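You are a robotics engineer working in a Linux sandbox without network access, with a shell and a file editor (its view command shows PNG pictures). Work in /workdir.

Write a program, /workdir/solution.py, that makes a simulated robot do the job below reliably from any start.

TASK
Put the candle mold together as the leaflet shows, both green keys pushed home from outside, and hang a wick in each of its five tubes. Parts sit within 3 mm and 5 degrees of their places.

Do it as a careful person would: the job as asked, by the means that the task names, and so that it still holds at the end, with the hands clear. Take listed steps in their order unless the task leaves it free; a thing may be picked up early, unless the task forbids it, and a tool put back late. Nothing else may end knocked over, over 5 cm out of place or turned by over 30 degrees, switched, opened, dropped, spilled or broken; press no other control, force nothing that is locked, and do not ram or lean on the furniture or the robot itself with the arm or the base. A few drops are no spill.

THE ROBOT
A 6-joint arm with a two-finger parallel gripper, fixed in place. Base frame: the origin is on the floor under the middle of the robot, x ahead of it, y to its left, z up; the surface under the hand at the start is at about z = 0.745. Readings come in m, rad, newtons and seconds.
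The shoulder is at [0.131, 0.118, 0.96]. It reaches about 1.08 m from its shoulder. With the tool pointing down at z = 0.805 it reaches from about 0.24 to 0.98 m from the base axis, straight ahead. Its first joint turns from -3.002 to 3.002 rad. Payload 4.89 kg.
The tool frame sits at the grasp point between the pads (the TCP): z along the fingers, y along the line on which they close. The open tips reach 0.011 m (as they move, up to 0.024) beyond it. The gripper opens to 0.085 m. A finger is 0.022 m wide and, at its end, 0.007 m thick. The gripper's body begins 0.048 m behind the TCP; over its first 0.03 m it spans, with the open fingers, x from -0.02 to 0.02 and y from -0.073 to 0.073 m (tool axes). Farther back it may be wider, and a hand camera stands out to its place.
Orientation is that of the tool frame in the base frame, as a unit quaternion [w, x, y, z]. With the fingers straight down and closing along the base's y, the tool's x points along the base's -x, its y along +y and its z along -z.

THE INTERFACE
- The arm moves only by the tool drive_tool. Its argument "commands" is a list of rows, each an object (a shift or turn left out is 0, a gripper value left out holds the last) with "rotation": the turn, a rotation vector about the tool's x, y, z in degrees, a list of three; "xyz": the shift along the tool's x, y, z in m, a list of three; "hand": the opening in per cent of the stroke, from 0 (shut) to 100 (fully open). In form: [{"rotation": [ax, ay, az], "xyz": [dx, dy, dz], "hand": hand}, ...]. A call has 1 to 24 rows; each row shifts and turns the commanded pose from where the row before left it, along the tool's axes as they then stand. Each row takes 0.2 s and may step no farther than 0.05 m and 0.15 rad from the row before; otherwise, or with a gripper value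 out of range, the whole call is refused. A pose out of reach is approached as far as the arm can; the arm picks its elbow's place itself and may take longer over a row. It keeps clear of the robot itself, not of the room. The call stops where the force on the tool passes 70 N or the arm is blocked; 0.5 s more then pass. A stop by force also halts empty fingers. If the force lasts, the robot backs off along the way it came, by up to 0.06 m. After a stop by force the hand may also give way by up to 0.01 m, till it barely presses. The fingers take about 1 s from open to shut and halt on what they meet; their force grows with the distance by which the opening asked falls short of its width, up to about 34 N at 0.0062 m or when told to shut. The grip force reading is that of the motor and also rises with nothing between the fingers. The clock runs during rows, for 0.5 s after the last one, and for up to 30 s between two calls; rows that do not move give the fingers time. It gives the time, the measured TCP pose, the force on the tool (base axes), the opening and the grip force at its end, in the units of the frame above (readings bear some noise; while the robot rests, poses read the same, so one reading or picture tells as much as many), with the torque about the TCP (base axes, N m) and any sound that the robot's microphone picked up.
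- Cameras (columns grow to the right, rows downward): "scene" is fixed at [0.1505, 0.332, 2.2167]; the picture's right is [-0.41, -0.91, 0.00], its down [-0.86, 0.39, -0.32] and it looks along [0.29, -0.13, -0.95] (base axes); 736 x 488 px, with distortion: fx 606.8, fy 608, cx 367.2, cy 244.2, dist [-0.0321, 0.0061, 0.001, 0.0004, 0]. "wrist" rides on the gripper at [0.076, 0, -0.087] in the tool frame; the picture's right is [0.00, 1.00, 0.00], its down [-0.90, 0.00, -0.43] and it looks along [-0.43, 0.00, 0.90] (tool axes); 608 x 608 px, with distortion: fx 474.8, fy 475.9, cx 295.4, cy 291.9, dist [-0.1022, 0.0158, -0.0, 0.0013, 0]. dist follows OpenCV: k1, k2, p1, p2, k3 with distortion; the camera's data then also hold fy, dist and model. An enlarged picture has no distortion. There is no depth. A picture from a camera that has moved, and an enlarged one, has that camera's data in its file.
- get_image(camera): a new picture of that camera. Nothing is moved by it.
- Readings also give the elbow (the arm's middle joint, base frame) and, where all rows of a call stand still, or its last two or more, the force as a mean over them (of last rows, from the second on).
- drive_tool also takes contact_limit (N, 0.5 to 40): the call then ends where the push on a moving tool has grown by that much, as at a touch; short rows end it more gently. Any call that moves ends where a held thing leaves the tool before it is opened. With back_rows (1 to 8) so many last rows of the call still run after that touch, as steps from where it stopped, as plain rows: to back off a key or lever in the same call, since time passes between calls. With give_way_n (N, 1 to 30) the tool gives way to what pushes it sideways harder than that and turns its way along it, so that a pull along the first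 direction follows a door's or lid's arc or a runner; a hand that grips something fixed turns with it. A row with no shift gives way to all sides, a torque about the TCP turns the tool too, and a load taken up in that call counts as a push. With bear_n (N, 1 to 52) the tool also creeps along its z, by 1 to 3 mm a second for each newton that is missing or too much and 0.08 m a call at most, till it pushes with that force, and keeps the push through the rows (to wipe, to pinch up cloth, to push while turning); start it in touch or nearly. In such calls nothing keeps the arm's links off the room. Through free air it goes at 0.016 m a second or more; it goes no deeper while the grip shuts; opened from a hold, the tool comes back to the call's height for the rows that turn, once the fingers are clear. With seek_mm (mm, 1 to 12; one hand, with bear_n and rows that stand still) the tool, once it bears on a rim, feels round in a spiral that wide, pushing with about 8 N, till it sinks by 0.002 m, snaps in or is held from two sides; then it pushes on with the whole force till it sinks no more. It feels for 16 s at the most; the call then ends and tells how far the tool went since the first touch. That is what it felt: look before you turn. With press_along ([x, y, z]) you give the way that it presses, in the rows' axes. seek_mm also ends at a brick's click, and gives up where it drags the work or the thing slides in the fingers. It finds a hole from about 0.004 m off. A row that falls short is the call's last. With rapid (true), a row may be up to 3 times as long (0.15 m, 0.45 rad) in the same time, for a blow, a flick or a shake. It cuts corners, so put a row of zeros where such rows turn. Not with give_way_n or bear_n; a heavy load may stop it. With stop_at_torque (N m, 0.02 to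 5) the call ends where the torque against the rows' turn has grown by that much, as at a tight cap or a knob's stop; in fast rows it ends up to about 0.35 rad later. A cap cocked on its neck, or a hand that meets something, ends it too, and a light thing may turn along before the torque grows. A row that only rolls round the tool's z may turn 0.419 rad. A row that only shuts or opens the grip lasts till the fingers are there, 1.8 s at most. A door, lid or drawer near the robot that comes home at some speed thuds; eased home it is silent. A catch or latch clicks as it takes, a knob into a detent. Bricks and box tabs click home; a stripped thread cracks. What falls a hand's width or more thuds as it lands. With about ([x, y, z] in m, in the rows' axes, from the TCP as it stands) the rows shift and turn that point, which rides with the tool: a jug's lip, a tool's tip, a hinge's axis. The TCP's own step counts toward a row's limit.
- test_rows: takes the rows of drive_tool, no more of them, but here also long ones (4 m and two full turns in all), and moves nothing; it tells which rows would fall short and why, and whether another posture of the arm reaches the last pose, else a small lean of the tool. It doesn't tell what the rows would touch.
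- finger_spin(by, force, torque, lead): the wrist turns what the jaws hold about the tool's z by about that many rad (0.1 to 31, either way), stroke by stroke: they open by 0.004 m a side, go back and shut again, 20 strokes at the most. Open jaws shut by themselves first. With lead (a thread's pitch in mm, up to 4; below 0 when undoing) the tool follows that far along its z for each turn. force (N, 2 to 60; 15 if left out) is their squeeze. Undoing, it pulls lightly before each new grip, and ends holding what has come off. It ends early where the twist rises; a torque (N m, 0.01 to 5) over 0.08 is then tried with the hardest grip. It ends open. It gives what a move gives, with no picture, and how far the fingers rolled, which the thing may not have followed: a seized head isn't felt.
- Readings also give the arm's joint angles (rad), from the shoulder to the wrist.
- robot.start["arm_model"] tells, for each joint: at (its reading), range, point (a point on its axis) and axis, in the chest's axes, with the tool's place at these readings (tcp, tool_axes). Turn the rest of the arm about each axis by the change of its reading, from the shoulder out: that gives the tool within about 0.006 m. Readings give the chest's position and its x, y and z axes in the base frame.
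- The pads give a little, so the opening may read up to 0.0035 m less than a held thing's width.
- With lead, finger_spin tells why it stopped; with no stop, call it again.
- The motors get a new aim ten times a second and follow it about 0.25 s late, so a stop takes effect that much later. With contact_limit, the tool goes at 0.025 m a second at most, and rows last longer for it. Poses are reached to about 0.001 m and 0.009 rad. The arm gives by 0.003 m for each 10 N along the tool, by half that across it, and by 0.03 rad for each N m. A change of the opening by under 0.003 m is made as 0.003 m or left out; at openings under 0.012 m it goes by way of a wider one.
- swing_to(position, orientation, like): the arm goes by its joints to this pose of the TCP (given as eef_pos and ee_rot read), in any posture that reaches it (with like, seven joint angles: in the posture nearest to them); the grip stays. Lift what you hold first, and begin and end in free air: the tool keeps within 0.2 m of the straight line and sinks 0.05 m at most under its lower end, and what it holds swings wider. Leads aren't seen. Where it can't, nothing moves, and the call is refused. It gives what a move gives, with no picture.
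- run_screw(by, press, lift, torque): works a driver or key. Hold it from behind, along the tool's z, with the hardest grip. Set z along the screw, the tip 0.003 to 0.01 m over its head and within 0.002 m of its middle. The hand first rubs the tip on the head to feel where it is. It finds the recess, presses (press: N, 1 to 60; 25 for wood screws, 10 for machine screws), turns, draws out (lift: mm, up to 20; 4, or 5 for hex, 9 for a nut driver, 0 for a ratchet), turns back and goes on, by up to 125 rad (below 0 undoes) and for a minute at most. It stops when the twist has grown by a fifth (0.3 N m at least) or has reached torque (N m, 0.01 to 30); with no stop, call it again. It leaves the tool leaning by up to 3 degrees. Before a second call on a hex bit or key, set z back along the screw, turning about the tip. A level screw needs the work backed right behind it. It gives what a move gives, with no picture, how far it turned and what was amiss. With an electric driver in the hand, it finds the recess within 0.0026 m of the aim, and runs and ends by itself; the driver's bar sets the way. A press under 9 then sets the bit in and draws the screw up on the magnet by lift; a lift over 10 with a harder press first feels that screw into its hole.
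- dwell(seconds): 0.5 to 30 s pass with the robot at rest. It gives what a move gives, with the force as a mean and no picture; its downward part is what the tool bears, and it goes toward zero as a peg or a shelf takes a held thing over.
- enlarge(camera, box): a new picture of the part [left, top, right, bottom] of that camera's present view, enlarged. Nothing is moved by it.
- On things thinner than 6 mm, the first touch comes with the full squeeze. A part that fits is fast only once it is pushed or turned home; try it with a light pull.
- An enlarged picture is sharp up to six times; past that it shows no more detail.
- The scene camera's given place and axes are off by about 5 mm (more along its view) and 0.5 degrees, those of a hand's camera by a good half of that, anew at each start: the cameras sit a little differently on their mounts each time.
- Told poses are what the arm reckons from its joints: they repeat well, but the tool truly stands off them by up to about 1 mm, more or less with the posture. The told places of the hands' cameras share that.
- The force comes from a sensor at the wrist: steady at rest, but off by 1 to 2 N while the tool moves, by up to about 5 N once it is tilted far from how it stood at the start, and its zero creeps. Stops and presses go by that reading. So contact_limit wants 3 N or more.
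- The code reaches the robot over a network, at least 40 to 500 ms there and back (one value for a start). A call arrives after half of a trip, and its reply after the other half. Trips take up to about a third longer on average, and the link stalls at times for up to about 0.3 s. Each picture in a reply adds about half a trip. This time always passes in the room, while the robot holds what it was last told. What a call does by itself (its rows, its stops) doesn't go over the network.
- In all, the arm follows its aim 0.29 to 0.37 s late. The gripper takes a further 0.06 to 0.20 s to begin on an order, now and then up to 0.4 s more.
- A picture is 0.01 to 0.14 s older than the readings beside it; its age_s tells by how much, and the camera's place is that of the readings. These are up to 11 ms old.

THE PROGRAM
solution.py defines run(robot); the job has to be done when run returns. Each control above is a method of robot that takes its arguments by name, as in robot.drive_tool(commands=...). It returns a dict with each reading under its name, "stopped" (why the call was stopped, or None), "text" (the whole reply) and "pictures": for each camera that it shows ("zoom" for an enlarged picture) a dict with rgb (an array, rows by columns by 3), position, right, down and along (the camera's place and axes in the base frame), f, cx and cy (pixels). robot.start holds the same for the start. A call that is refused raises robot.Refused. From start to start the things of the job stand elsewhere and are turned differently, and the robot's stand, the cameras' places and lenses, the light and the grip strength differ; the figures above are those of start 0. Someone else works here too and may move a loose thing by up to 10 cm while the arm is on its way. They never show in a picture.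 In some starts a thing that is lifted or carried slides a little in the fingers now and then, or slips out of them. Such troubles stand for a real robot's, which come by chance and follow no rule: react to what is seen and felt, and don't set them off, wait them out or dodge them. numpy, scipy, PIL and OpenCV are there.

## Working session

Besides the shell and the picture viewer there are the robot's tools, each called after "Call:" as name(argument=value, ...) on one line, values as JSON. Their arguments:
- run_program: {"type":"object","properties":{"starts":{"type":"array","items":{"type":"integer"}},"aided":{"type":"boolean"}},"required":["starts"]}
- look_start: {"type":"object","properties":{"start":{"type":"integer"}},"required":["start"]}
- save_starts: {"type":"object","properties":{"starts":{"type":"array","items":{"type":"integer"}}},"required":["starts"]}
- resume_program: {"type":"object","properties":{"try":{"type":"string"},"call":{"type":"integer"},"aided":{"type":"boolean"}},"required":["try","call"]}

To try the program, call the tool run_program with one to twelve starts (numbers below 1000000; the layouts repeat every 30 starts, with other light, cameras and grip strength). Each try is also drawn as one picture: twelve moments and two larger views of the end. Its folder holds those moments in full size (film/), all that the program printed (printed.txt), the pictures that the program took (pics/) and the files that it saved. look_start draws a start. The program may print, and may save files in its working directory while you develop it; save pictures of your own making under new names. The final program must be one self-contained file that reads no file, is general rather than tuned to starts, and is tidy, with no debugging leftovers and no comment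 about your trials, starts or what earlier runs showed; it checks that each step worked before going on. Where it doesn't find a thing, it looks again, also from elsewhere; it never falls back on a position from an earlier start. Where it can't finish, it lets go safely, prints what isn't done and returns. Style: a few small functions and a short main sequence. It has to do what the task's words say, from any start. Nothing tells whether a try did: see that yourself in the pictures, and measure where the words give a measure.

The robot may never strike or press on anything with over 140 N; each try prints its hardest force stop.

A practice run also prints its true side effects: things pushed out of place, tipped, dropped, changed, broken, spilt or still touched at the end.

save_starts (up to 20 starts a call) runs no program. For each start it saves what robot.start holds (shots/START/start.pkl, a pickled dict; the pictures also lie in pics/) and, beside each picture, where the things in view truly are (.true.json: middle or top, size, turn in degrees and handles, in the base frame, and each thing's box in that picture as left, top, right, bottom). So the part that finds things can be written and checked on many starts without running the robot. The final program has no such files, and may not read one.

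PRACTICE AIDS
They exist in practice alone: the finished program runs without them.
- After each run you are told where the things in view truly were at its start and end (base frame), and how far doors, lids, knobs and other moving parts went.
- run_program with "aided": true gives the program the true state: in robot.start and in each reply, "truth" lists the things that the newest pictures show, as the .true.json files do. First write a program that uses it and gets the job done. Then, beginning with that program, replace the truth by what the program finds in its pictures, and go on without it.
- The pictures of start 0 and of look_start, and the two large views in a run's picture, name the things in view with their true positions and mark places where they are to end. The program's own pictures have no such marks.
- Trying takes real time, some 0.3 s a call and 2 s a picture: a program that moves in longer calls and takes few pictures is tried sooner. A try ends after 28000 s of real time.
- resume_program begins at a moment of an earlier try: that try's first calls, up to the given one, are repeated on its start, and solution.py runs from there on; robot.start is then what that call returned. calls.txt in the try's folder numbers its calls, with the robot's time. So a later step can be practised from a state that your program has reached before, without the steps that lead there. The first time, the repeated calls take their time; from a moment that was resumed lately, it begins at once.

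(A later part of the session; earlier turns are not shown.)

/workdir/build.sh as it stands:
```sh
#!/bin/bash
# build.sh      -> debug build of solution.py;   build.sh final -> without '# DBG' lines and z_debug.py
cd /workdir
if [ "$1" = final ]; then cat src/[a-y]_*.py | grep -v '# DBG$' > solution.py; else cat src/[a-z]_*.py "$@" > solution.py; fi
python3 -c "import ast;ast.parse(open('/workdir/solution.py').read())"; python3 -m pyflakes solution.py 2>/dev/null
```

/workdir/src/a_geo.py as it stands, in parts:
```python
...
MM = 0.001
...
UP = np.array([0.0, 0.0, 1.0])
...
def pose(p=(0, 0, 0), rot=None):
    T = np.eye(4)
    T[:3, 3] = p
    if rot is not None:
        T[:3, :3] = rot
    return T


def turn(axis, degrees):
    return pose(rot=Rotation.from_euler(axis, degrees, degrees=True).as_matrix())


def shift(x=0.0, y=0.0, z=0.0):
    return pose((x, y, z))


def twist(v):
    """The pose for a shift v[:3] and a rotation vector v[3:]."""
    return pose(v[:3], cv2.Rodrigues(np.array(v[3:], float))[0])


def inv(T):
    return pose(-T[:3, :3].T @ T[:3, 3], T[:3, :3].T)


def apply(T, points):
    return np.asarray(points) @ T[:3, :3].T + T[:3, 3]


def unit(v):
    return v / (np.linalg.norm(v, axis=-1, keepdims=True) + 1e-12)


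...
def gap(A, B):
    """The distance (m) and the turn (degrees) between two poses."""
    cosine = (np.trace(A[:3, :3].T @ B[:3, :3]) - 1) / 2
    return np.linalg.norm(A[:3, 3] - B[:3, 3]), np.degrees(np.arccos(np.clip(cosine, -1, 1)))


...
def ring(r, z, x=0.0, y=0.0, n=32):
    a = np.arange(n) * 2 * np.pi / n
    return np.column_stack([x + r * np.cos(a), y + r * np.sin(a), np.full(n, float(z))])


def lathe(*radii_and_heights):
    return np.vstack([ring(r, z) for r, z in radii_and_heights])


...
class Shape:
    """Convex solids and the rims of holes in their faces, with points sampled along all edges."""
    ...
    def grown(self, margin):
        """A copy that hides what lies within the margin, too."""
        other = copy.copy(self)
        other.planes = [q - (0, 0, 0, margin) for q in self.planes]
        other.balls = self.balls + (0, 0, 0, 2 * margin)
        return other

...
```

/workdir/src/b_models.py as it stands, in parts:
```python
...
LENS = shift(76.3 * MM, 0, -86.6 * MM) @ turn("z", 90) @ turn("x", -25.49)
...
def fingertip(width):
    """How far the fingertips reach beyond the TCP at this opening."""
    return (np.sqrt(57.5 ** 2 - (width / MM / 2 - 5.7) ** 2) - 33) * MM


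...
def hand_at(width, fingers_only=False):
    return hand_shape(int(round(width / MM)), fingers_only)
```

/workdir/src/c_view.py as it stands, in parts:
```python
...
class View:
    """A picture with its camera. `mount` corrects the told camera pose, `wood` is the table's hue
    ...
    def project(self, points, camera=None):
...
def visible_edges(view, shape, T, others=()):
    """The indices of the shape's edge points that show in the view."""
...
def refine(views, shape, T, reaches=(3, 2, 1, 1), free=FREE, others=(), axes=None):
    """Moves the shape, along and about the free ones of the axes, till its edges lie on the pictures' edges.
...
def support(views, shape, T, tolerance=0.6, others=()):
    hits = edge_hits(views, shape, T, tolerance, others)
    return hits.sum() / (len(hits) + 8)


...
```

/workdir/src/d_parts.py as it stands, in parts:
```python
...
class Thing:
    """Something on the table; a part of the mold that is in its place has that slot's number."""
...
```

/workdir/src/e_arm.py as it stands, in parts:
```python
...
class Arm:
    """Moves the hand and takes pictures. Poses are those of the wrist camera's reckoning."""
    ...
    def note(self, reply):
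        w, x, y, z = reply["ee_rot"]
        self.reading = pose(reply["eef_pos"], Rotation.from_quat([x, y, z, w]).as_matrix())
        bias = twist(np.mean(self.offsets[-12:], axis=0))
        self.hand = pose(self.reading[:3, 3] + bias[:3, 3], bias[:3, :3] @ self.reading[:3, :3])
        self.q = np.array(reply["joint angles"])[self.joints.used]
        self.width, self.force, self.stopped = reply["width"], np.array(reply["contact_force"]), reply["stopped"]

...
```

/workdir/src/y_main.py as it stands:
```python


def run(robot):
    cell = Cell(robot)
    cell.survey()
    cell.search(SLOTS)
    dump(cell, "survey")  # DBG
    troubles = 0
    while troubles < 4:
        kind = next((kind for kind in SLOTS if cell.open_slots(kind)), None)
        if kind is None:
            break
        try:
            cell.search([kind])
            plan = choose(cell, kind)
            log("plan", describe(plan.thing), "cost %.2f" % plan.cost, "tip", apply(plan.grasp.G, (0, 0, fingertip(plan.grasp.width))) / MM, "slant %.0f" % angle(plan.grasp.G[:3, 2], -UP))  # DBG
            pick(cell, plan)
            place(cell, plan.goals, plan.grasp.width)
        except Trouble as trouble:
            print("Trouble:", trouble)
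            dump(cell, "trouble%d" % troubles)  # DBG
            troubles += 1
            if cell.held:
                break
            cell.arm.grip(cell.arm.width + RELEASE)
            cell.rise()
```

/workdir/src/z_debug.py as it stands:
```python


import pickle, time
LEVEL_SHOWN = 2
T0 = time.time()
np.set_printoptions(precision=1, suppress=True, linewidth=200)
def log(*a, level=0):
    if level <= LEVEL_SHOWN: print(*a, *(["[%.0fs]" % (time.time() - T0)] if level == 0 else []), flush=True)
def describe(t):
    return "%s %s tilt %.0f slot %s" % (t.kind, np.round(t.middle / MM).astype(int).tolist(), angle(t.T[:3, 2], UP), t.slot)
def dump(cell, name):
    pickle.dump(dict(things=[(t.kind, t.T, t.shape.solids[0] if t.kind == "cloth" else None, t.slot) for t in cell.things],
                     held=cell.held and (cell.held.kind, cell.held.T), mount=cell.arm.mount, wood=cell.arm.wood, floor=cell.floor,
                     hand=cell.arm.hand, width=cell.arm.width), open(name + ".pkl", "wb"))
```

```bash
cd /workdir && ls src runs | tail -32 && head -c 9000 runs/009_start5/printed.txt; grep -n "Trouble\|plan\|placed\|gripped\|home" runs/009_start5/printed.txt
```

```text
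005_start2
005_start4
006_start0
007_start1
007_start20
007_start27
008_start0
008_start11
008_start12
008_start13
008_start19
008_start2
008_start25
008_start28
008_start3
008_start4
008_start5
008_start8
009_start5

src:
a_geo.py
b_models.py
c_view.py
d_find.py
d_parts.py
e_arm.py
f_plan.py
g_cell.py
h_work.py
y_main.py
z_debug.py
    drive 13  off [-0.4 -0.4  0. ] 0.35 F [-1.2 -0.3  0.1] 
    look [ 0.4 -0.5  0. ]
locate base 0 0.98 True [4s]
    drive 10  off [-1.9  1.  -1.3] 0.39 F [-0.7 -0.5  0.4] 
    look [ 0.3 -0.6  0.2]
    drive 9  off [0.1 0.3 0.3] 0.23 F [-0.5 -1.   0. ] 
    look [ 0.5 -0.8 -0.5]
    drive 17  off [-0.3 -0.4  0.2] 0.43 F [-0.7  0.   0. ] 
    look [ 0.4 -0.3 -0.2]
    drive 17  off [-0.1 -0.1  0.8] 0.50 F [-0.1  0.8  0.4] 
    look [ 0.3 -0.7 -0.2]
    drive 16  off [-0.6  0.7 -0.4] 0.40 F [-0.8 -0.2 -0.4] 
    look [ 0.5 -0.6 -0. ]
    drive 16  off [-0.1  0.4 -0.2] 0.17 F [-0.5  0.9  1.1] 
    look [ 0.4 -0.5 -0. ]
mount [2.1 0.5 2.2] base [447.6 590.2 762.7] support 0.88 [24s]
    drive 24  off [ 1.2  0.2 -0.3] 0.37 F [-0.2  0.  -0.7] 
    drive 3  off [-0.5  0.1  0.8] 0.31 F [-0.2  0.6 -0.5] 
    look [ 0.7 -0.4 -0. ]
    drive 13  off [ 0.2  0.9 -0.9] 0.51 F [ 0.4 -0.3 -0.2] 
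    look [ 0.3 -0.5  0.3]
locate tube tray 0 0.76 True [35s]
    drive 9  off [-0.  -0.1  0.6] 0.38 F [-0.3 -1.1  0.8] 
    look [ 0.6 -0.6 -0. ]
    drive 14  off [-0.5  1.2 -0. ] 0.20 F [0.1 1.8 1.2] 
    look [ 0.2 -0.4 -0.1]
    drive 20  off [ 0.8  0.2 -0.2] 0.39 F [-1.3 -0.3 -0.3] 
    look [ 0.3 -0.5  0. ]
    drive 13  off [-0.3 -0.3 -0.6] 0.21 F [0.1 0.  0. ] 
    look [ 0.4 -0.4  0.1]
    drive 21  off [0.2 1.  0.9] 0.22 F [-0.9 -0.1  0.5] 
    look [ 0.5 -0.5  0.1]
locate wick tray 0 0.75 True [55s]
    drive 8  off [-0.2 -0.4 -0.3] 0.31 F [-1.4 -0.7 -0.7] 
    look [ 0.6 -0.4  0.1]
    drive 14  off [ 0.6 -0.4 -0.7] 0.14 F [0.3 0.6 1.8] 
    look [ 0.5 -0.5  0. ]
    drive 21  off [-0.3  1.1  1.4] 0.15 F [-0.9  1.2  0.4] 
    look [ 0.2 -0.7  0.2]
    drive 13  off [ 0.6 -0.2 -0.7] 0.15 F [-0.7  0.   0.5] 
    look [ 0.4 -0.5 -0.1]
  found tube [226, 691, 810] tilt 0 slot None [71s]
  found tube [261, 840, 810] tilt 0 slot None [71s]
  found tube [214, 867, 810] tilt 0 slot None [71s]
  found tube [153, 908, 810] tilt 0 slot None [71s]
  found tube [353, 806, 814] tilt 0 slot None [71s]
  found post [112, 821, 824] tilt 0 slot None [73s]
  found cup [77, 722, 753] tilt 0 slot None [78s]
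  found cup [137, 715, 753] tilt 0 slot None [78s]
  found cup [129, 777, 765] tilt 0 slot None [78s]
  found cup [296, 779, 766] tilt 0 slot None [78s]
  found cup [228, 777, 766] tilt 0 slot None [78s]
  found key [143, 665, 754] tilt 0 slot None [79s]
  found plate [682, 394, 771] tilt 0 slot None [81s]
  found post [672, 281, 825] tilt 0 slot None [83s]
  found key [594, 252, 755] tilt 0 slot None [84s]
  found wick [775, 407, 820] tilt 0 slot None [91s]
  found wick [678, 522, 820] tilt 0 slot None [91s]
  found wick [807, 369, 820] tilt 0 slot None [91s]
  found wick [710, 484, 820] tilt 0 slot None [91s]
  found wick [742, 445, 820] tilt 0 slot None [91s]
plan cup [77, 722, 753] tilt 0 slot None cost 0.06 tip [ 0.   0.  10.3] slant 0 [92s]
    grip 37.0 -> 37.5 F [-1.   0.2  0.5] 
    drive 23  off [-0.7 -0.8 -0.5] 0.40 F [-0.2  0.5  0.9] 
    look [ 0.5 -0.4 -0.2]
  track cup [ 0.2 -0.   0. ] 0.0 deg, score 1.37
    drive 10  off [ 0.2 -0.3  0.3] 0.11 F [-1.2  0.2  0.5] 
    look [ 0.2 -0.4  0.2]
  track cup [-0.3  0.5  0. ] 0.0 deg, score 1.39
    drive 9 {'contact_limit': 6} off [-0.2  0.6 -0.3] 0.11 F [-1.  -0.5 -0.1] 
    grip 18.0 -> 19.5 F [-1.1 -0.2  1.3] 
  gripped 19.5 of 25.0
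Trouble: the fingers did not close on the cup
    grip 27.5 -> 27.3 F [-0.6 -0.6  0. ] 
    drive 13  off [-0.2 -0.5 -1.2] 0.00 F [-0.6  0.2  0. ] 
search [0.1 0.7 0.8] {'cup': 1} [126s]
    drive 12  off [-0.4  0.2  0.3] 0.18 F [-0.3 -0.4 -0.2] 
    look [ 0.5 -0.6 -0.1]
    drive 15  off [0.  0.1 0.5] 0.20 F [0.  2.  1.2] 
    look [ 0.5 -0.5 -0.2]
    drive 20  off [-0.3 -0.4  0.8] 0.37 F [-0.7 -0.1 -0.8] 
    look [ 0.3 -0.7 -0.2]
    drive 13  off [-0.3  0.4 -0. ] 0.38 F [-0.3  0.6  0.8] 
    look [ 0.5 -0.6  0.3]
  found cup [77, 722, 753] tilt 0 slot None [143s]
plan cup [137, 715, 753] tilt 0 slot None cost 0.10 tip [ 0.   0.  10.3] slant 0 [143s]
    grip 37.0 -> 37.2 F [0.  0.3 1. ] 
    drive 11  off [ 0.9 -0.6 -0.5] 0.10 F [-1.   0.1  0. ] 
    look [ 0.5 -0.7  0. ]
  track cup [0.1 0.1 0. ] 0.0 deg, score 1.38
    drive 10  off [-0.1 -0.4  0.1] 0.44 F [-1.7  0.7 -0.3] 
    look [ 0.4 -0.5  0.1]
  track cup [0.1 0.2 0. ] 0.0 deg, score 1.39
    drive 9 {'contact_limit': 6} off [ 0.4  0.5 -0.1] 0.24 F [-0.2  0.1 -0.1] 
    grip 18.0 -> 20.1 F [-0.4  0.5  1.3] 
  gripped 20.1 of 25.0
    drive 17  off [-0.  -0.4  0.3] 0.34 F [-1.   0.  -0.1] 
    look [ 0.4 -0.5  0.1]
  held cup [-1.  -0.2  2.5] 0.0 deg, score 1.07 (0, 0, 0)
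    drive 16  off [-0.6 -1.6 -1.1] 0.55 F [ 0.7 -0.4 -0.3] 
    look [ 0.4 -0.2 -0.2]
  held cup [-0.5  0.5  0.6] 3.7 deg, score 1.06 (0, 0, 8)
  mold base [ 0.1 -0.1  0. ] 0.03 deg 297 0.84
    drive 10  off [0.  0.6 0.3] 0.31 F [-0.2  0.  -0.2] 
    look [ 0.3 -0.4 -0.1]
  held cup [ 0.2 -0.8 -0.1] 4.3 deg, score 1.12 (0, 0, 0)
  mold base [0.  0.4 0. ] 0.04 deg 226 0.96
    drive 3  off [ 0.3 -0.3 -0.4] 0.49 F [-0.1 -0.6 -0.1] 
    drive 11 {'contact_limit': 6} off [1.  0.5 4.3] 0.48 F [1.7 2.1 0.1] stopped in row 10: the force on the tool changed by as much as was asked; the commanded pose now lies on the row's line, as far along as the tool got
  home: short by 2.3 F [1.7 2.1 0.1] stopped in row 10: the force on the tool changed by as much as was asked; the commanded pose now lies on the row's line, as far along as the tool got
    drive 5  off [-0.7 -0.9  0. ] 0.35 F [-1.3  0.  -0.5] 
    look [ 0.3 -0.4  0.1]
  held cup [ 0.3  0.3 -0.6] 5.0 deg, score 1.11 (0, 0, 0)
  mold base [-0.1 -0.   0. ] 0.02 deg 216 0.96
    drive 3  off [-0.2  0.  -0.4] 0.33 F [-0.5 -0.1  0.6] 
    drive 11 {'contact_limit': 6} off [0.7 0.8 5.2] 0.19 F [-0.3  0.4 -0.3] stopped in row 10: the force on the tool changed by as much as was asked; the commanded pose now lies on the row's line, as far along as the tool got
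  home: short by 3.2 F [-0.3  0.4 -0.3] stopped in row 10: the force on the tool changed by as much as was asked; the commanded pose now lies on the row's line, as far along as the tool got
    drive 5  off [-0.8 -0.7  0.2] 0.19 F [-1.   0.4  0.1] 
    look [ 0.5 -0.2 -0.1]
  held cup [-0.6 -0.2 -0.2] 3.5 deg, score 1.10 (0, 0, 0)
  mold base [0.1 0.3 0. ] 0.01 deg 226 0.97
    drive 3  off [-0.5 -0.6  0.1] 0.28 F [-0.2  1.3  0.1] 
    drive 11 {'contact_limit': 6} off [0.4 0.4 0.1] 0.37 F [-1.6  1.   2.9] 
  home: short by -1.9 F [-1.6  1.   2.9] 
    grip 33.0 -> 32.7 F [-0.9  0.8  1.1] 
    drive 8  off [-0.3  0.3 -0.5] 0.00 F [-0.1 -0.1  0.2] 
    look [ 0.7 -0.5 -0.1]
  track cup [ 0.4 -0.7  0. ] 0.0 deg, score 1.37
  placed cup [404, 533, 763] tilt 0 slot 0 [-72.  -0.  -8.] [211s]
    drive 10  off [ 0.  -0.4  0.5] 0.07 F [-0.4  0.3  0.1] 
plan cup [129, 777, 765] tilt 0 slot None cost 0.49 tip [-0.4  0.  11.8] slant 15 [217s]
    grip 37.0 -> 36.9 F [-0.2  0.8  0.3] 
    drive 15  off [1.1 1.7 0.3] 0.40 F [-1.   0.4 -0.2] 
    look [ 0.6 -0.7 -0.2]
  track cup [-0.5  0.   0. ] 0.0 deg, score 1.36
    drive 10  off [ 0.8 -0.   0.2] 0.27 F [ 0.1 -0.4  0.5] 
    look [ 0.6 -0.4  0.1]
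  track cup [-0.2  0.8  0. ] 0.0 deg, score 1.33
    drive 9 {'contact_limit': 6} off [-0.6 -0.5 -0.5] 0.47 F [-0.9  0.5  0.1] 
    grip 18.0 -> 19.5 F [-0.9  0.9  1.7] 
  gripped 19.5 of 25.0
Trouble: the fingers did not close on the cup
    grip 27.5 -> 27.3 F [-0.9  0.3  0.7] 
    drive 12  off [ 0.7  1.  -0.2] 0.00 F [-0.6  0.3 -0.4] 
search [0.1 0.8 0.8] {'cup': 1} [237s]
    drive 12  off [ 1.  -0.6  0.2] 0.31 F [-0.7 -0.4  0.7] 
    look [ 0.6 -0.4  0. ]
    drive 12  off [-0.9  1.2 -0.3] 0.32 F [-0.1  1.6  1.9] 
    look [ 0.4 -0.7  0.2]
    drive 20  off [ 0.1 -0.3  0. ] 0.36 F [-0.3  0.9  0.1] 
    look [ 0.5 -0.5 -0.1]
    drive 12  off [ 0.5  0.3 -0.4] 0.34 F [-0.4  0.1  0.4] 
    look [ 0.6 -0.9 -0. ]
  found cup [128, 776, 765] tilt 0 slot None [252s]
plan cup [296, 779, 766] tilt 0 slot None cost 0.47 tip [-0.4  0.  11.8] slant 15 [260s]
    grip 37.0 -> 37.2 F [-0.3  0.3  0.2] 
    drive 9  off [-1.1  0.4 -0.9] 0.08 F [-1.2  0.8  0.5] 
    look [ 0.8 -0.7 -0. ]
  track cup [-0.3  0.3  0. ] 0.0 deg, score 1.39
    drive 10  off [-0.5  0.2  0.1] 0.09 F [-0.5  0.6  1.1] 
    look [ 0.5 -0.5 -0.2]
  track cup [0.7 0.3 0. ] 0.0 deg, score 0.13
Trouble: a cup is not where it was
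    grip 45.2 -> 45.3 F [-1.   0.7  1. ] 
    drive 10  off [ 0.1  0.4 -0.2] 0.00 F [-1.   0.1  0.3] 
search [0.3 0.8 0.8] {'cup': 1} [277s]
    drive 9  off [-0.5 -0.1  0.4] 0.34 F [-0.2  0.6 -0.4] 
    look [ 0.6 -0.5  0.2]
    drive 12  off [ 1.  -0.2 -0.1] 0.22 F [0.5 1.8 1.5] 
    look [ 0.1 -0.5 -0.1]
    drive 19  off [-0.1 -0.5  0. ] 0.49 F [-1.1  0.3 -0.3] 
    look [ 0.2 -0.6  0. ]
    drive 12  off [-0.1 -0.5  0. ] 0.50 F [-1.2  0.5  0.2] 
    look [ 0.4 -0.6 -0.1]
  found cup [266, 722, 765] tilt 0 slot None [296s]
plan cup [228, 777, 766] tilt 0 slot None cost 0.34 tip [-6.   0.   8.8] slant 0 [302s]
    grip 37.0 -> 37.2 F [-1.   0.4  0.4] 
    drive 8  off [0.62:plan cup [77, 722, 753] tilt 0 slot None cost 0.06 tip [ 0.   0.  10.3] slant 0 [92s]
72:  gripped 19.5 of 25.0
73:Trouble: the fingers did not close on the cup
86:plan cup [137, 715, 753] tilt 0 slot None cost 0.10 tip [ 0.   0.  10.3] slant 0 [143s]
96:  gripped 20.1 of 25.0
110:  home: short by 2.3 F [1.7 2.1 0.1] stopped in row 10: the force on the tool changed by as much as was asked; the commanded pose now lies on the row's line, as far along as the tool got
117:  home: short by 3.2 F [-0.3  0.4 -0.3] stopped in row 10: the force on the tool changed by as much as was asked; the commanded pose now lies on the row's line, as far along as the tool got
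124:  home: short by -1.9 F [-1.6  1.   2.9] 
129:  placed cup [404, 533, 763] tilt 0 slot 0 [-72.  -0.  -8.] [211s]
131:plan cup [129, 777, 765] tilt 0 slot None cost 0.49 tip [-0.4  0.  11.8] slant 15 [217s]
141:  gripped 19.5 of 25.0
142:Trouble: the fingers did not close on the cup
155:plan cup [296, 779, 766] tilt 0 slot None cost 0.47 tip [-0.4  0.  11.8] slant 15 [260s]
163:Trouble: a cup is not where it was
176:plan cup [228, 777, 766] tilt 0 slot None cost 0.34 tip [-6.   0.   8.8] slant 0 [302s]
186:  gripped 20.4 of 25.0
200:  home: short by 0.8 F [-0.4  0.4  0.2] stopped in row 11: the force on the tool changed by as much as was asked; the commanded pose now lies on the row's line, as far along as the tool got
205:  placed cup [426, 562, 763] tilt 0 slot 1 [-36.  -0.  -8.] [357s]
207:plan cup [77, 722, 753] tilt 0 slot None cost 0.06 tip [ 0.   0.  10.3] slant 0 [360s]
217:  gripped 20.1 of 25.0
231:  home: short by 0.8 F [-0.4 -0.1  0.6] stopped in row 11: the force on the tool changed by as much as was asked; the commanded pose now lies on the row's line, as far along as the tool got
236:  placed cup [448, 591, 763] tilt 0 slot 2 [ 0.  0. -8.] [409s]
238:plan cup [266, 722, 765] tilt 0 slot None cost 0.31 tip [ 0.   0.  11.8] slant 0 [425s]
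248:  gripped 20.1 of 25.0
262:  home: short by -0.2 F [2.3 2.7 3.5] 
267:  placed cup [469, 620, 763] tilt 0 slot 3 [36.  0. -8.] [485s]
269:plan cup [128, 776, 765] tilt 0 slot None cost 0.58 tip [-0.4  0.  11.8] slant 15 [495s]
279:  gripped 19.5 of 25.0
280:Trouble: the fingers did not close on the cup
```

View /workdir/runs/009_start5/film.png

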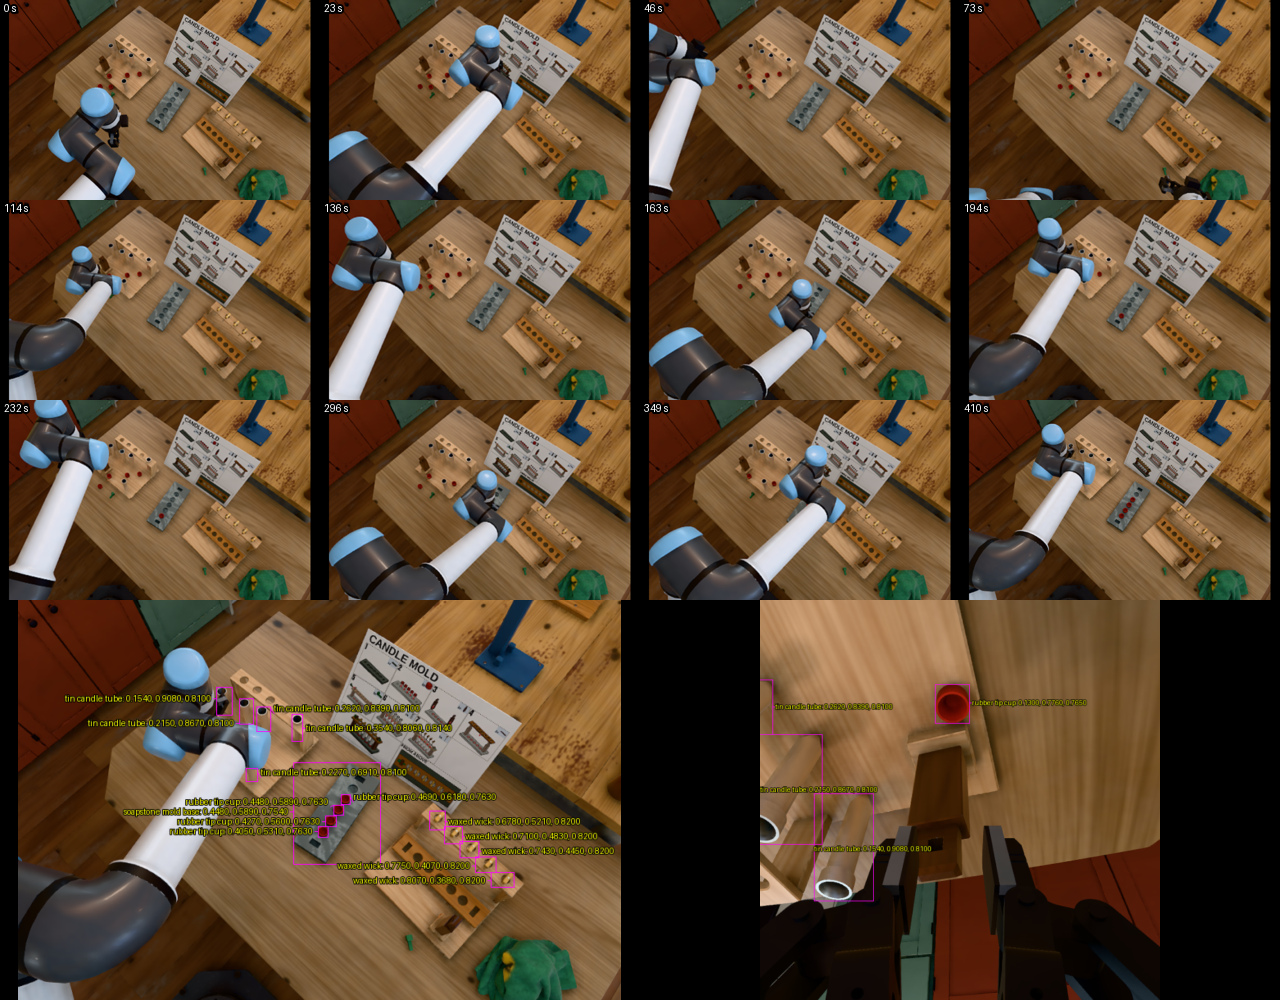

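```bash
cd /workdir
ls runs/009_start5/pics | head -100 | tr '\n' ' '; cat > pv.py <<'E'
import sys,glob,cv2,numpy as np
# pv.py run n1 n2 ... [crop=l,t,r,b] [k=scale] -> v/a.png
run=sys.argv[1]; a=dict(x.split('=') for x in sys.argv[2:] if '=' in x); ns=[int(x) for x in sys.argv[2:] if '=' not in x]
fs=sorted(glob.glob(f'/workdir/runs/{run}/pics/*wrist.png')); ims=[]
for n in ns:
    f=fs[n] if n<0 else [f for f in fs if int(f.split('/')[-1].split('_')[0])==n][0]
    im=cv2.imread(f); im=(255*(im/255.)**0.7).astype(np.uint8)
    if 'crop' in a: l,t,r,b=map(int,a['crop'].split(',')); im=im[t:b,l:r]
    k=float(a.get('k',1)); im=cv2.resize(im,None,fx=k,fy=k,interpolation=cv2.INTER_CUBIC if k>1 else cv2.INTER_AREA)
    cv2.putText(im,f.split('/')[-1][:4],(3,14),0,0.5,(0,255,255),1); ims.append(im)
c=int(a.get('cols',3))
while len(ims)>c and len(ims)%c: ims.append(ims[0]*0)
cv2.imwrite('/workdir/v/a.png',np.vstack([np.hstack(ims[i:i+c]) for i in range(0,len(ims),c)]))
E
python3 pv.py 009_start5 27 28 30 crop=150,220,450,520 k=1.6; cat runs/009_start5/pics/028_wrist.json
```

```text
000_scene.json 000_scene.png 000_wrist.json 000_wrist.png 002_wrist.json 002_wrist.png 005_wrist.json 005_wrist.png 007_wrist.json 007_wrist.png 010_wrist.json 010_wrist.png 012_wrist.json 012_wrist.png 015_wrist.json 015_wrist.png 017_wrist.json 017_wrist.png 021_wrist.json 021_wrist.png 024_wrist.json 024_wrist.png 026_wrist.json 026_wrist.png 029_wrist.json 029_wrist.png 032_wrist.json 032_wrist.png 034_wrist.json 034_wrist.png 037_wrist.json 037_wrist.png 039_wrist.json 039_wrist.png 042_wrist.json 042_wrist.png 045_wrist.json 045_wrist.png 047_wrist.json 047_wrist.png 052_wrist.json 052_wrist.png 054_wrist.json 054_wrist.png 062_wrist.json 062_wrist.png 065_wrist.json 065_wrist.png 067_wrist.json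 067_wrist.png 070_wrist.json 070_wrist.png 073_wrist.json 073_wrist.png 076_wrist.json 076_wrist.png 081_wrist.json 081_wrist.png 083_wrist.json 083_wrist.png 085_wrist.json 085_wrist.png 090_wrist.json 090_wrist.png 095_wrist.json 095_wrist.png 101_wrist.json 101_wrist.png 106_wrist.json 106_wrist.png 108_wrist.json 108_wrist.png 115_wrist.json 115_wrist.png 117_wrist.json 117_wrist.png 120_wrist.json 120_wrist.png 122_wrist.json 122_wrist.png 126_wrist.json 126_wrist.png 128_wrist.json 128_wrist.png 133_wrist.json 133_wrist.png 135_wrist.json 135_wrist.png 137_wrist.json 137_wrist.png 139_wrist.json 139_wrist.png 143_wrist.json 143_wrist.png 145_wrist.json 145_wrist.png 150_wrist.json 150_wrist.png 152_wrist.json 152_wrist.png Traceback (most recent call last):
  File "/workdir/pv.py", line 6, in <module>
    f=fs[n] if n<0 else [f for f in fs if int(f.split('/')[-1].split('_')[0])==n][0]
                        ~~~~~~~~~~~~~~~~~~~~~~~~~~~~~~~~~~~~~~~~~~~~~~~~~~~~~~~~~^^^
IndexError: list index out of range
cat: runs/009_start5/pics/028_wrist.json: No such file or directory
```

View /workdir/v/a.png

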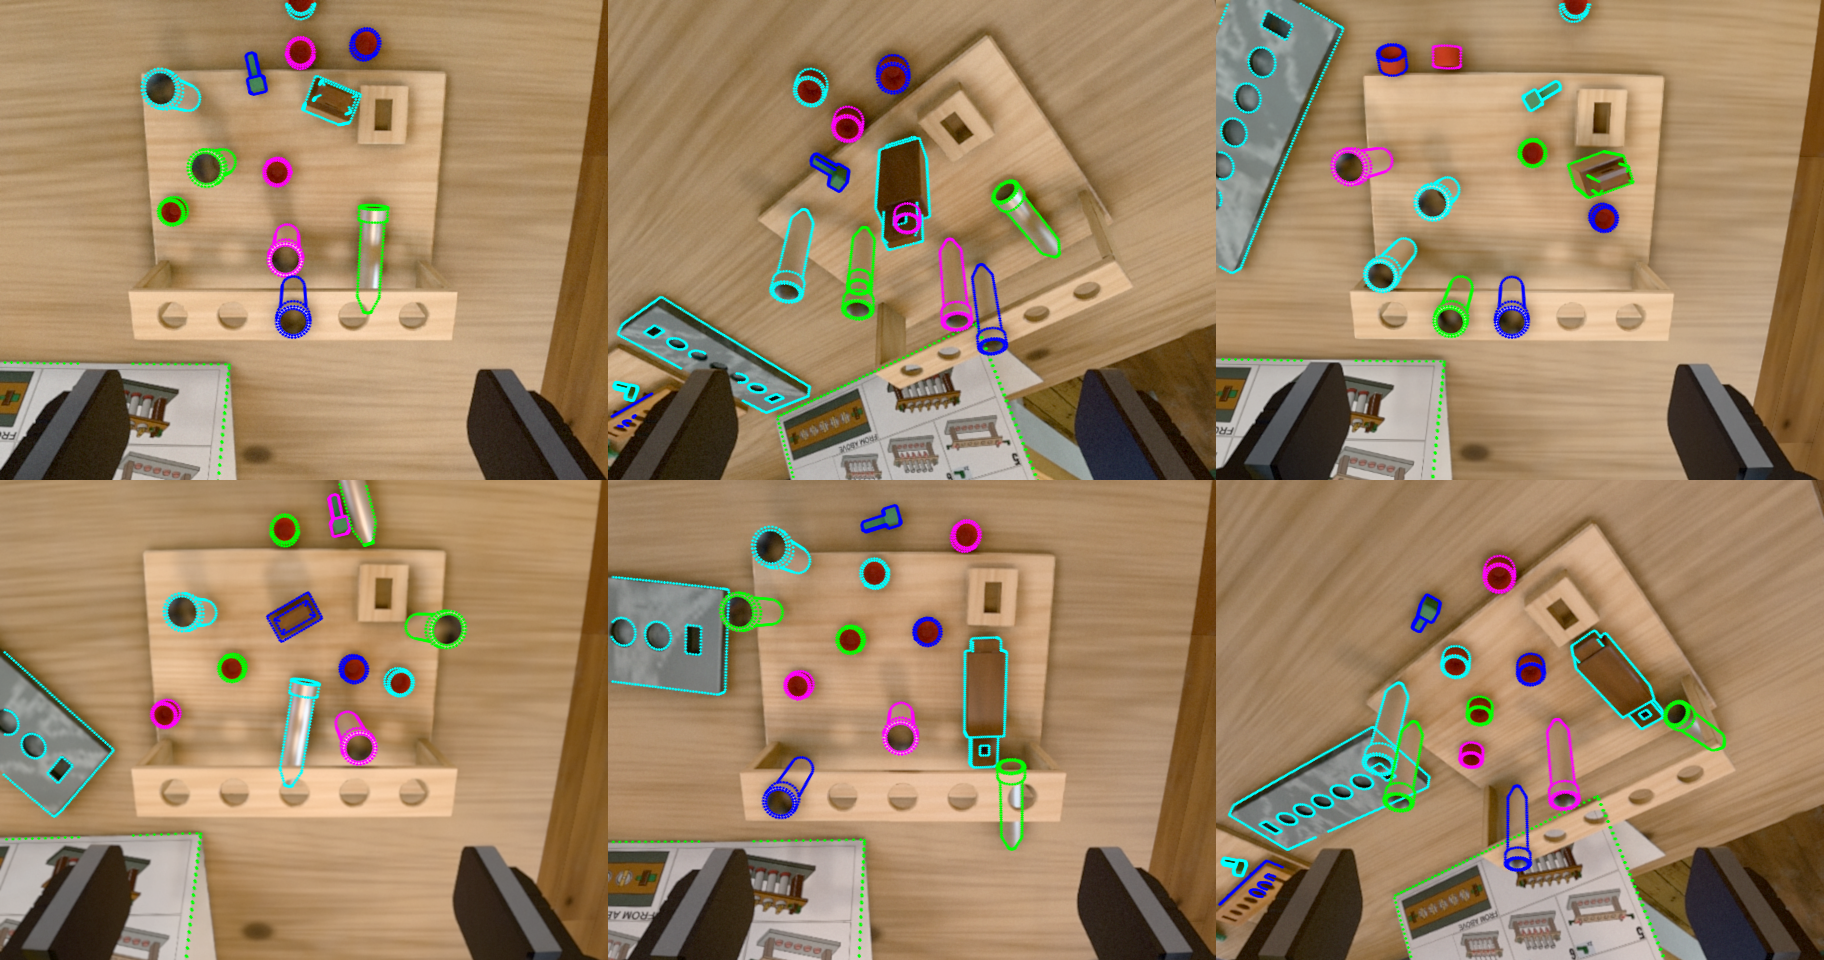

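```bash
cd /workdir && python3 pv.py 009_start5 76 81 85 crop=150,220,450,520 k=1.6; sed -n 75,90p runs/009_start5/calls.txt | tr '\n' ';'; cat runs/009_start5/pics/081_wrist.json
```

```text
75 174.3 s get_image;76 175.8 s drive_tool;77 178.7 s drive_tool;78 180.1 s drive_tool;79 182.5 s drive_tool;80 182.6 s get_image;81 185.6 s drive_tool;82 190.6 s drive_tool;83 194.4 s drive_tool;84 194.6 s get_image;85 197.5 s drive_tool;86 197.7 s get_image;87 200.4 s drive_tool;88 202.0 s drive_tool;89 203.4 s drive_tool;90 206.5 s drive_tool;{"position": [0.0802, 0.6637, 1.0313], "right": [-0.6735, 0.7391, -0.0039], "down": [0.6647, 0.6082, 0.434], "along": [0.3231, 0.2897, -0.9009], "f": 474.8, "cx": 295.4, "cy": 291.9, "fy": 475.9, "dist": [-0.1022, 0.0158, -0.0, 0.0013, 0], "model": "radial", "age_s": 0.085}
```

View /workdir/v/a.png

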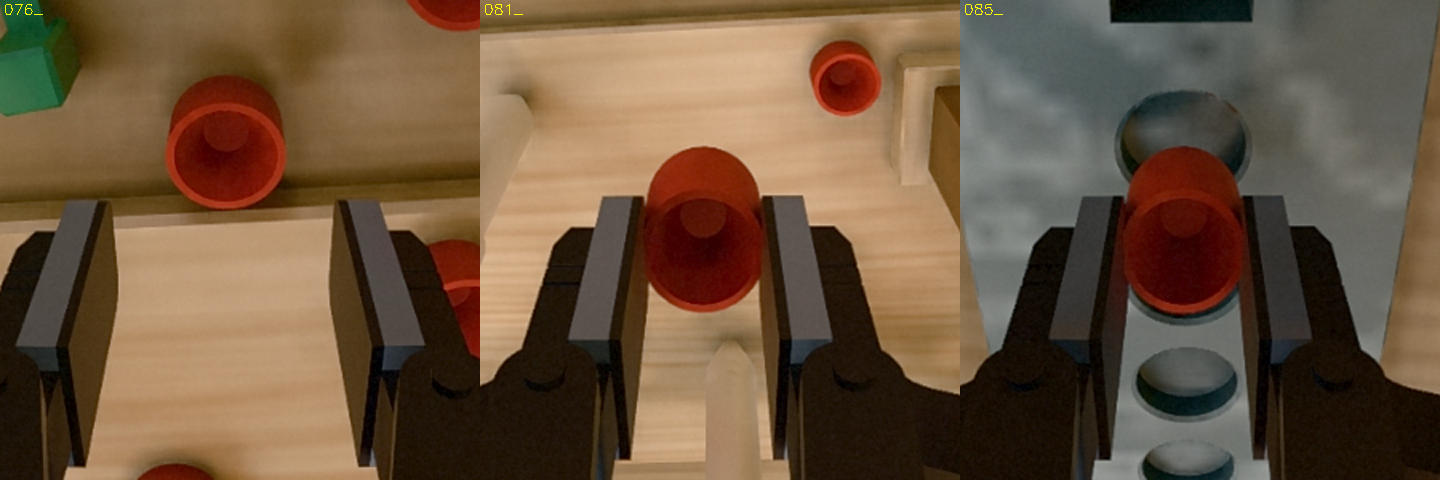

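```bash
cd /workdir && cat > rd.py <<'E'
# helpers for looking into a run offline
import glob,json,os,sys
for f in sorted(glob.glob('/workdir/src/[a-z]_*.py')): exec(open(f).read())
np.set_printoptions(precision=2,suppress=True,linewidth=200)
def load(f): return pickle.load(open(f,'rb'))
def rundir(r): return glob.glob(f'/workdir/runs/{r}*')[0]
def state(r,name='survey'):
    D=load(f'{rundir(r)}/{name}.pkl'); W=[]
    for k,T,c,slot in D['things']:
        t=Thing(k,T,Shape([c*1000],spacing=8) if c is not None else None); t.slot=slot; W.append(t)
    D['W']=W; return D
def rview(r,n,D,width=None):
    f=f'{rundir(r)}/pics/{n:03d}_wrist'; P=json.load(open(f+'.json')); P['rgb']=cv2.imread(f+'.png')[:,:,::-1]
    v=View(P,D['mount'],D['wood']); v.hand=v.told@inv(LENS)
    if width: v.blinds=[(hand_at(width,True).grown(1.5*MM),v.hand)]
    return v
def draw(view,items,k=1,crop=None,gamma=0.7):
    im=(255*(view.rgb[:,:,::-1]/255.)**gamma).astype(np.uint8); im=cv2.resize(im,None,fx=k,fy=k,interpolation=cv2.INTER_CUBIC)
    for j,(shape,T) in enumerate(items):
        idx=visible_edges(view,shape,T)
        for u in view.project(apply(T,shape.points[idx])):
            u=(u+0.5)*k-0.5; cv2.circle(im,(int(u[0]*16),int(u[1]*16)),12,[(255,255,0),(0,255,0),(255,0,255),(255,0,0)][j%4],-1,cv2.LINE_AA,4)
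    if crop: l,t,r,b=(int(x*k) for x in crop); im=im[t:b,l:r]
    return im
def show(T): return '%s rpy %s'%(np.round(T[:3,3]*1000,1),np.round(Rotation.from_matrix(T[:3,:3]).as_euler('xyz',degrees=True),1))
def tile(ims,cols):
    H=max(i.shape[0] for i in ims);W=max(i.shape[1] for i in ims)
    out=[cv2.copyMakeBorder(i,0,H-i.shape[0],0,W-i.shape[1],0) for i in ims]
    while len(out)>cols and len(out)%cols: out.append(out[0]*0)
    return np.vstack([np.hstack(out[i:i+cols]) for i in range(0,len(out),cols)])
E
cat > t.py <<'E'
exec(open('rd.py').read())
D=state('009_start5'); ims=[]
for n in (81,85,133,135,150):
  v=rview('009_start5',n,D,0.0201)
  for kx,ky in ((1,1),(1,.9),(1,.85),(1,.8),(1.04,.84),(1.08,.84)):
    sh=Shape([lathe((11.5,0),(12.5,1),(12.5,16))*(kx,ky,1)],[(ring(10.8,16)*(kx,ky,1),UP)],2.5)
    P=shift(0,0,fingertip(.025)+.0103)@turn('y',180)
    T=refine([v],sh,v.hand@P,(3,2,1.5,1,.7),(0,1,2,4),axes=v.hand[:3,:3])
    if n in(81,85): print(n,kx,ky,(apply(inv(v.hand)@T,sh.middle)-apply(P,sh.middle))*1000,'%.1f'%gap(inv(v.hand)@T,P)[1],'%.2f'%support([v],sh,T,.3))
    if n==81: ims.append(draw(v,[(sh,T)],3,(230,295,350,430),.5))
cv2.imwrite('v/a.png',tile(ims,6))
E
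OMP_NUM_THREADS=1 python3 t.py
```

```text
81 1 1 [-1.05 -0.25  2.48] 0.1 0.47
81 1 0.9 [ 1.53  0.22 -2.72] 2.7 0.58
81 1 0.85 [ 2.37  0.27 -3.91] 2.5 0.61
81 1 0.8 [ 3.26  0.26 -5.13] 2.4 0.57
81 1.04 0.84 [ 0.86  0.24 -1.71] 1.7 0.59
81 1.08 0.84 [-0.83  0.2   0.77] 0.9 0.58
85 1 1 [-0.45  0.29  1.39] 5.1 0.42
85 1 0.9 [ 1.71  0.2  -2.83] 2.1 0.66
85 1 0.85 [ 2.38  0.27 -3.76] 2.1 0.61
85 1 0.8 [ 3.21  0.3  -4.89] 2.1 0.63
85 1.04 0.84 [ 0.85  0.26 -1.54] 1.4 0.65
85 1.08 0.84 [-0.76  0.24  0.79] 0.6 0.63
```

View /workdir/v/a.png

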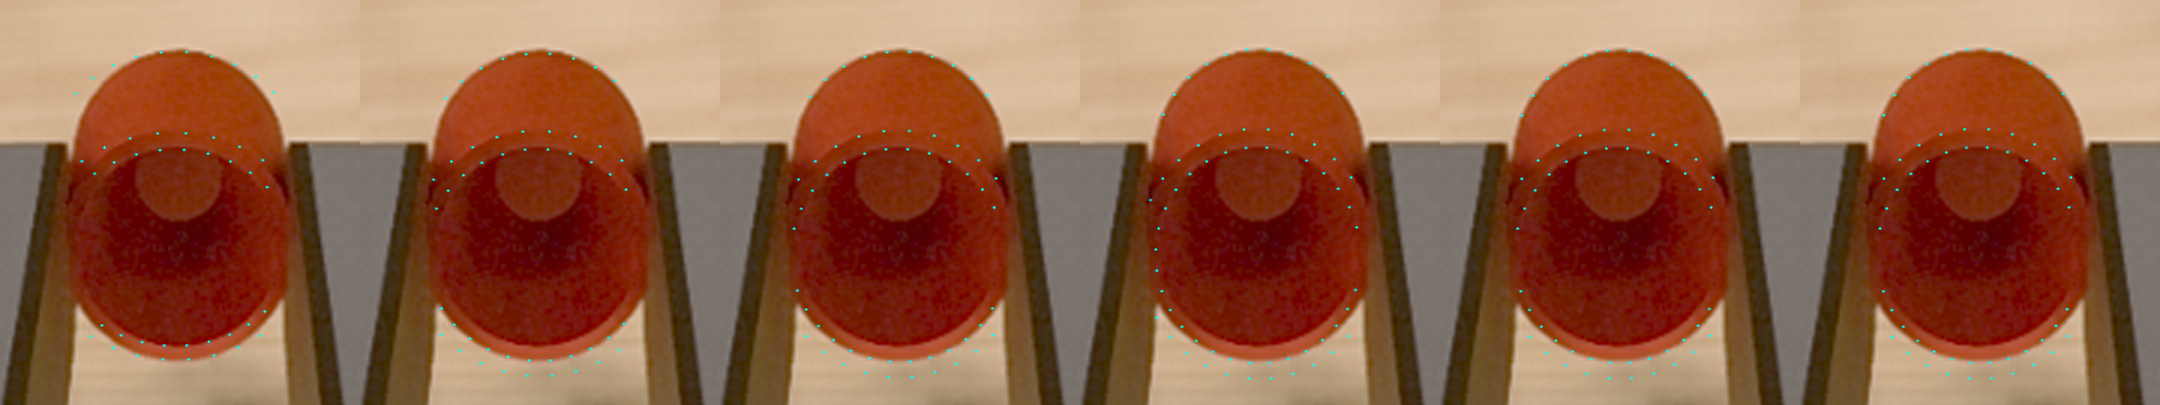

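```bash
cd /workdir && cat > t.py <<'E'
exec(open('rd.py').read())
D=state('009_start5'); ims=[]
for n in (81,85,135,152):
  v=rview('009_start5',n,D,0.0201); res=[]
  for kx,ky in itertools.product((.96,1,1.04),(.84,.88,.92,.96)):
    sh=Shape([lathe((11.5,0),(12.5,1),(12.5,16))*(kx,ky,1)],[(ring(10.8,16)*(kx,ky,1),UP)],1)
    P=shift(0,0,fingertip(.025)+.0103)@turn('y',180); ray=unit(apply(P,sh.middle)-LENS[:3,3])
    for d in (-4,-2,0,2,4,6,8):
      for x in (0,1.5):
        T=refine([v],sh,v.hand@pose(ray*d*MM+(x*MM,0,0))@P,(1.5,1,.7,.5),(0,1,2,4),axes=v.hand[:3,:3])
        res.append((support([v],sh,T,.3),kx,ky,(apply(inv(v.hand)@T,sh.middle)-apply(P,sh.middle))*1000,gap(inv(v.hand)@T,P)[1],sh,T))
  res.sort(key=lambda r:-r[0]); seen=set()
  for r in res:
    if r[1:3] not in seen and len(seen)<4: seen.add(r[1:3]); print(n,'%.2f'%r[0],*r[1:4],'%.1f'%r[4])
  ims.append(draw(v,[res[0][5:]],3,(230,295,350,430),.5))
cv2.imwrite('v/a.png',tile(ims,6))
E
OMP_NUM_THREADS=1 python3 t.py
```

```text
81 0.84 1.04 0.88 [-2.91  0.07  5.24] 0.2
81 0.84 1 0.84 [-0.47  0.13  1.7 ] 0.6
81 0.84 1 0.88 [-1.23  0.12  2.77] 0.7
81 0.83 1.04 0.84 [-2.08  0.09  4.04] 0.4
85 0.86 1.04 0.84 [-1.78  0.1   3.6 ] 0.3
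85 0.86 1.04 0.88 [-2.65  0.09  4.86] 0.2
85 0.85 1 0.84 [-0.2   0.14  1.3 ] 0.6
85 0.84 0.96 0.84 [ 1.36  0.19 -0.97] 1.4
135 0.40 0.96 0.96 [-0.18  0.2   1.62] 5.4
135 0.38 1 0.96 [-2.16  0.16  4.67] 4.1
135 0.37 0.96 0.92 [ 1.21  0.41 -0.14] 4.1
135 0.36 1.04 0.96 [-3.02  0.36  6.19] 2.2
152 0.29 1.04 0.84 [ 4.5   0.58 -5.68] 0.7
152 0.28 1 0.84 [-3.68  0.24  5.96] 8.1
152 0.26 1.04 0.88 [-0.13 -0.29  0.41] 5.1
152 0.26 1.04 0.92 [ 2.52  0.37 -1.67] 0.6
```

View /workdir/v/a.png

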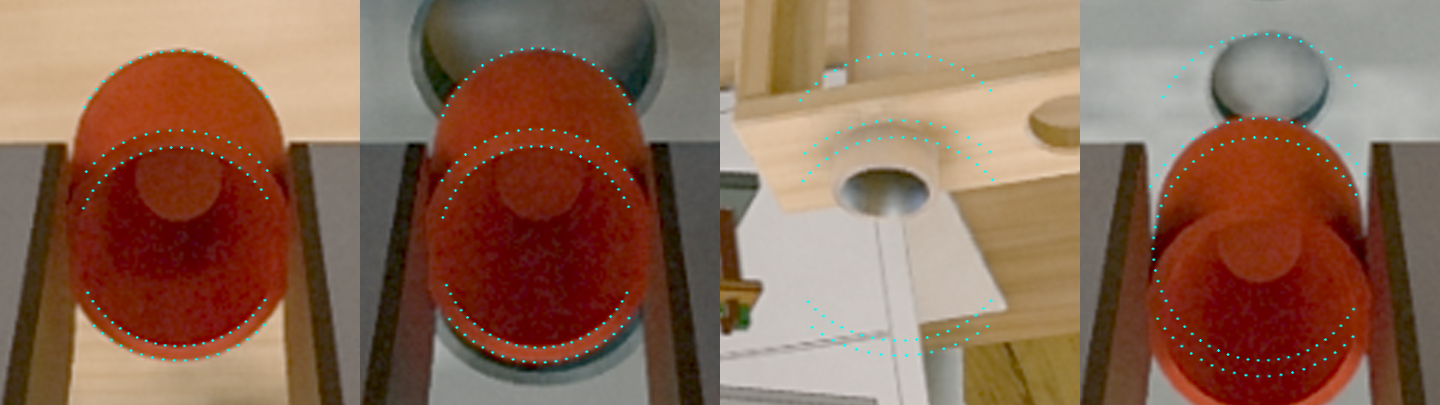

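```bash
cd /workdir && python3 - <<'E'
import re,numpy as np
rows=[]
for l in open('runs/009_start5/printed.txt'):
    m=re.match(r'\s+drive (\d+) (.*?) off \[(.*?)\] ([\d.]+)',l)
    if m: rows.append([int(m[1]),len(m[2])>0,*map(float,m[3].split()),float(m[4])])
R=np.array(rows); free=R[:,1]==0; ok=free[1:]&free[:-1]
print(R[free,2:5].std(0),R[free,2:5].mean(0),[np.corrcoef(R[1:,i][ok],R[:-1,i][ok])[0,1].round(2) for i in (2,3,4)],np.percentile(R[free,5],[10,50,90]))
c=np.cumsum(R[:22,2:5],0); print(c.round(1).T)
E
```

```text
[0.60029902 0.616093   0.56947678] [-0.03924051  0.06202532 -0.1       ] [np.float64(-0.03), np.float64(-0.18), np.float64(-0.33)] [0.04 0.3  0.45]
[[-0.4 -2.3 -2.2 -2.5 -2.6 -3.2 -3.3 -2.1 -2.6 -2.4 -2.4 -2.9 -2.1 -2.4
  -2.2 -2.4 -1.8 -2.1 -1.5 -2.2 -2.  -2.2]
 [-0.4  0.6  0.9  0.5  0.4  1.1  1.5  1.7  1.8  2.7  2.6  3.8  4.   3.7
   4.7  4.3  3.9  5.   4.8  4.   3.7  4.3]
 [ 0.  -1.3 -1.  -0.8  0.  -0.4 -0.6 -0.9 -0.1 -1.  -0.4 -0.4 -0.6 -1.2
  -0.3 -0.6 -1.3  0.1 -0.6 -1.1 -0.8 -1.1]]
```

```bash
cd /workdir && cat > x1.py <<'E'

def run(robot):
    a = Arm(robot); np.set_printoptions(precision=2)
    cmd = a.hand.copy(); rng = np.random.default_rng(1)
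    def err(tag):
        print(tag, (a.hand[:3,3]-cmd[:3,3])/MM, Rotation.from_matrix(a.hand[:3,:3]@cmd[:3,:3].T).as_rotvec(True), end=" | ")
    def drive(Ms, **o):
        nonlocal cmd
        a.note(robot.drive_tool(commands=[{"xyz": M[:3, 3].tolist(), "rotation": Rotation.from_matrix(M[:3, :3]).as_rotvec(True).tolist()} for M in Ms], **o))
        for M in Ms: cmd = cmd @ M
    I = np.eye(4)
    for k in range(10):
        M = twist(np.r_[rng.normal(0, .012, 2), -0.003, rng.normal(0, .03, 3)]) if k < 6 else shift(z=(-1)**k*0.004)
        drive([M]*4+[I]*3); err("move")
        a.note(robot.dwell(seconds=1)); err("dwell")
        drive([I]); err("zero")
        drive([shift(x=0.0005)]); err("tiny")
        print()
E
./build.sh x1.py
```

```text
(no output)
```

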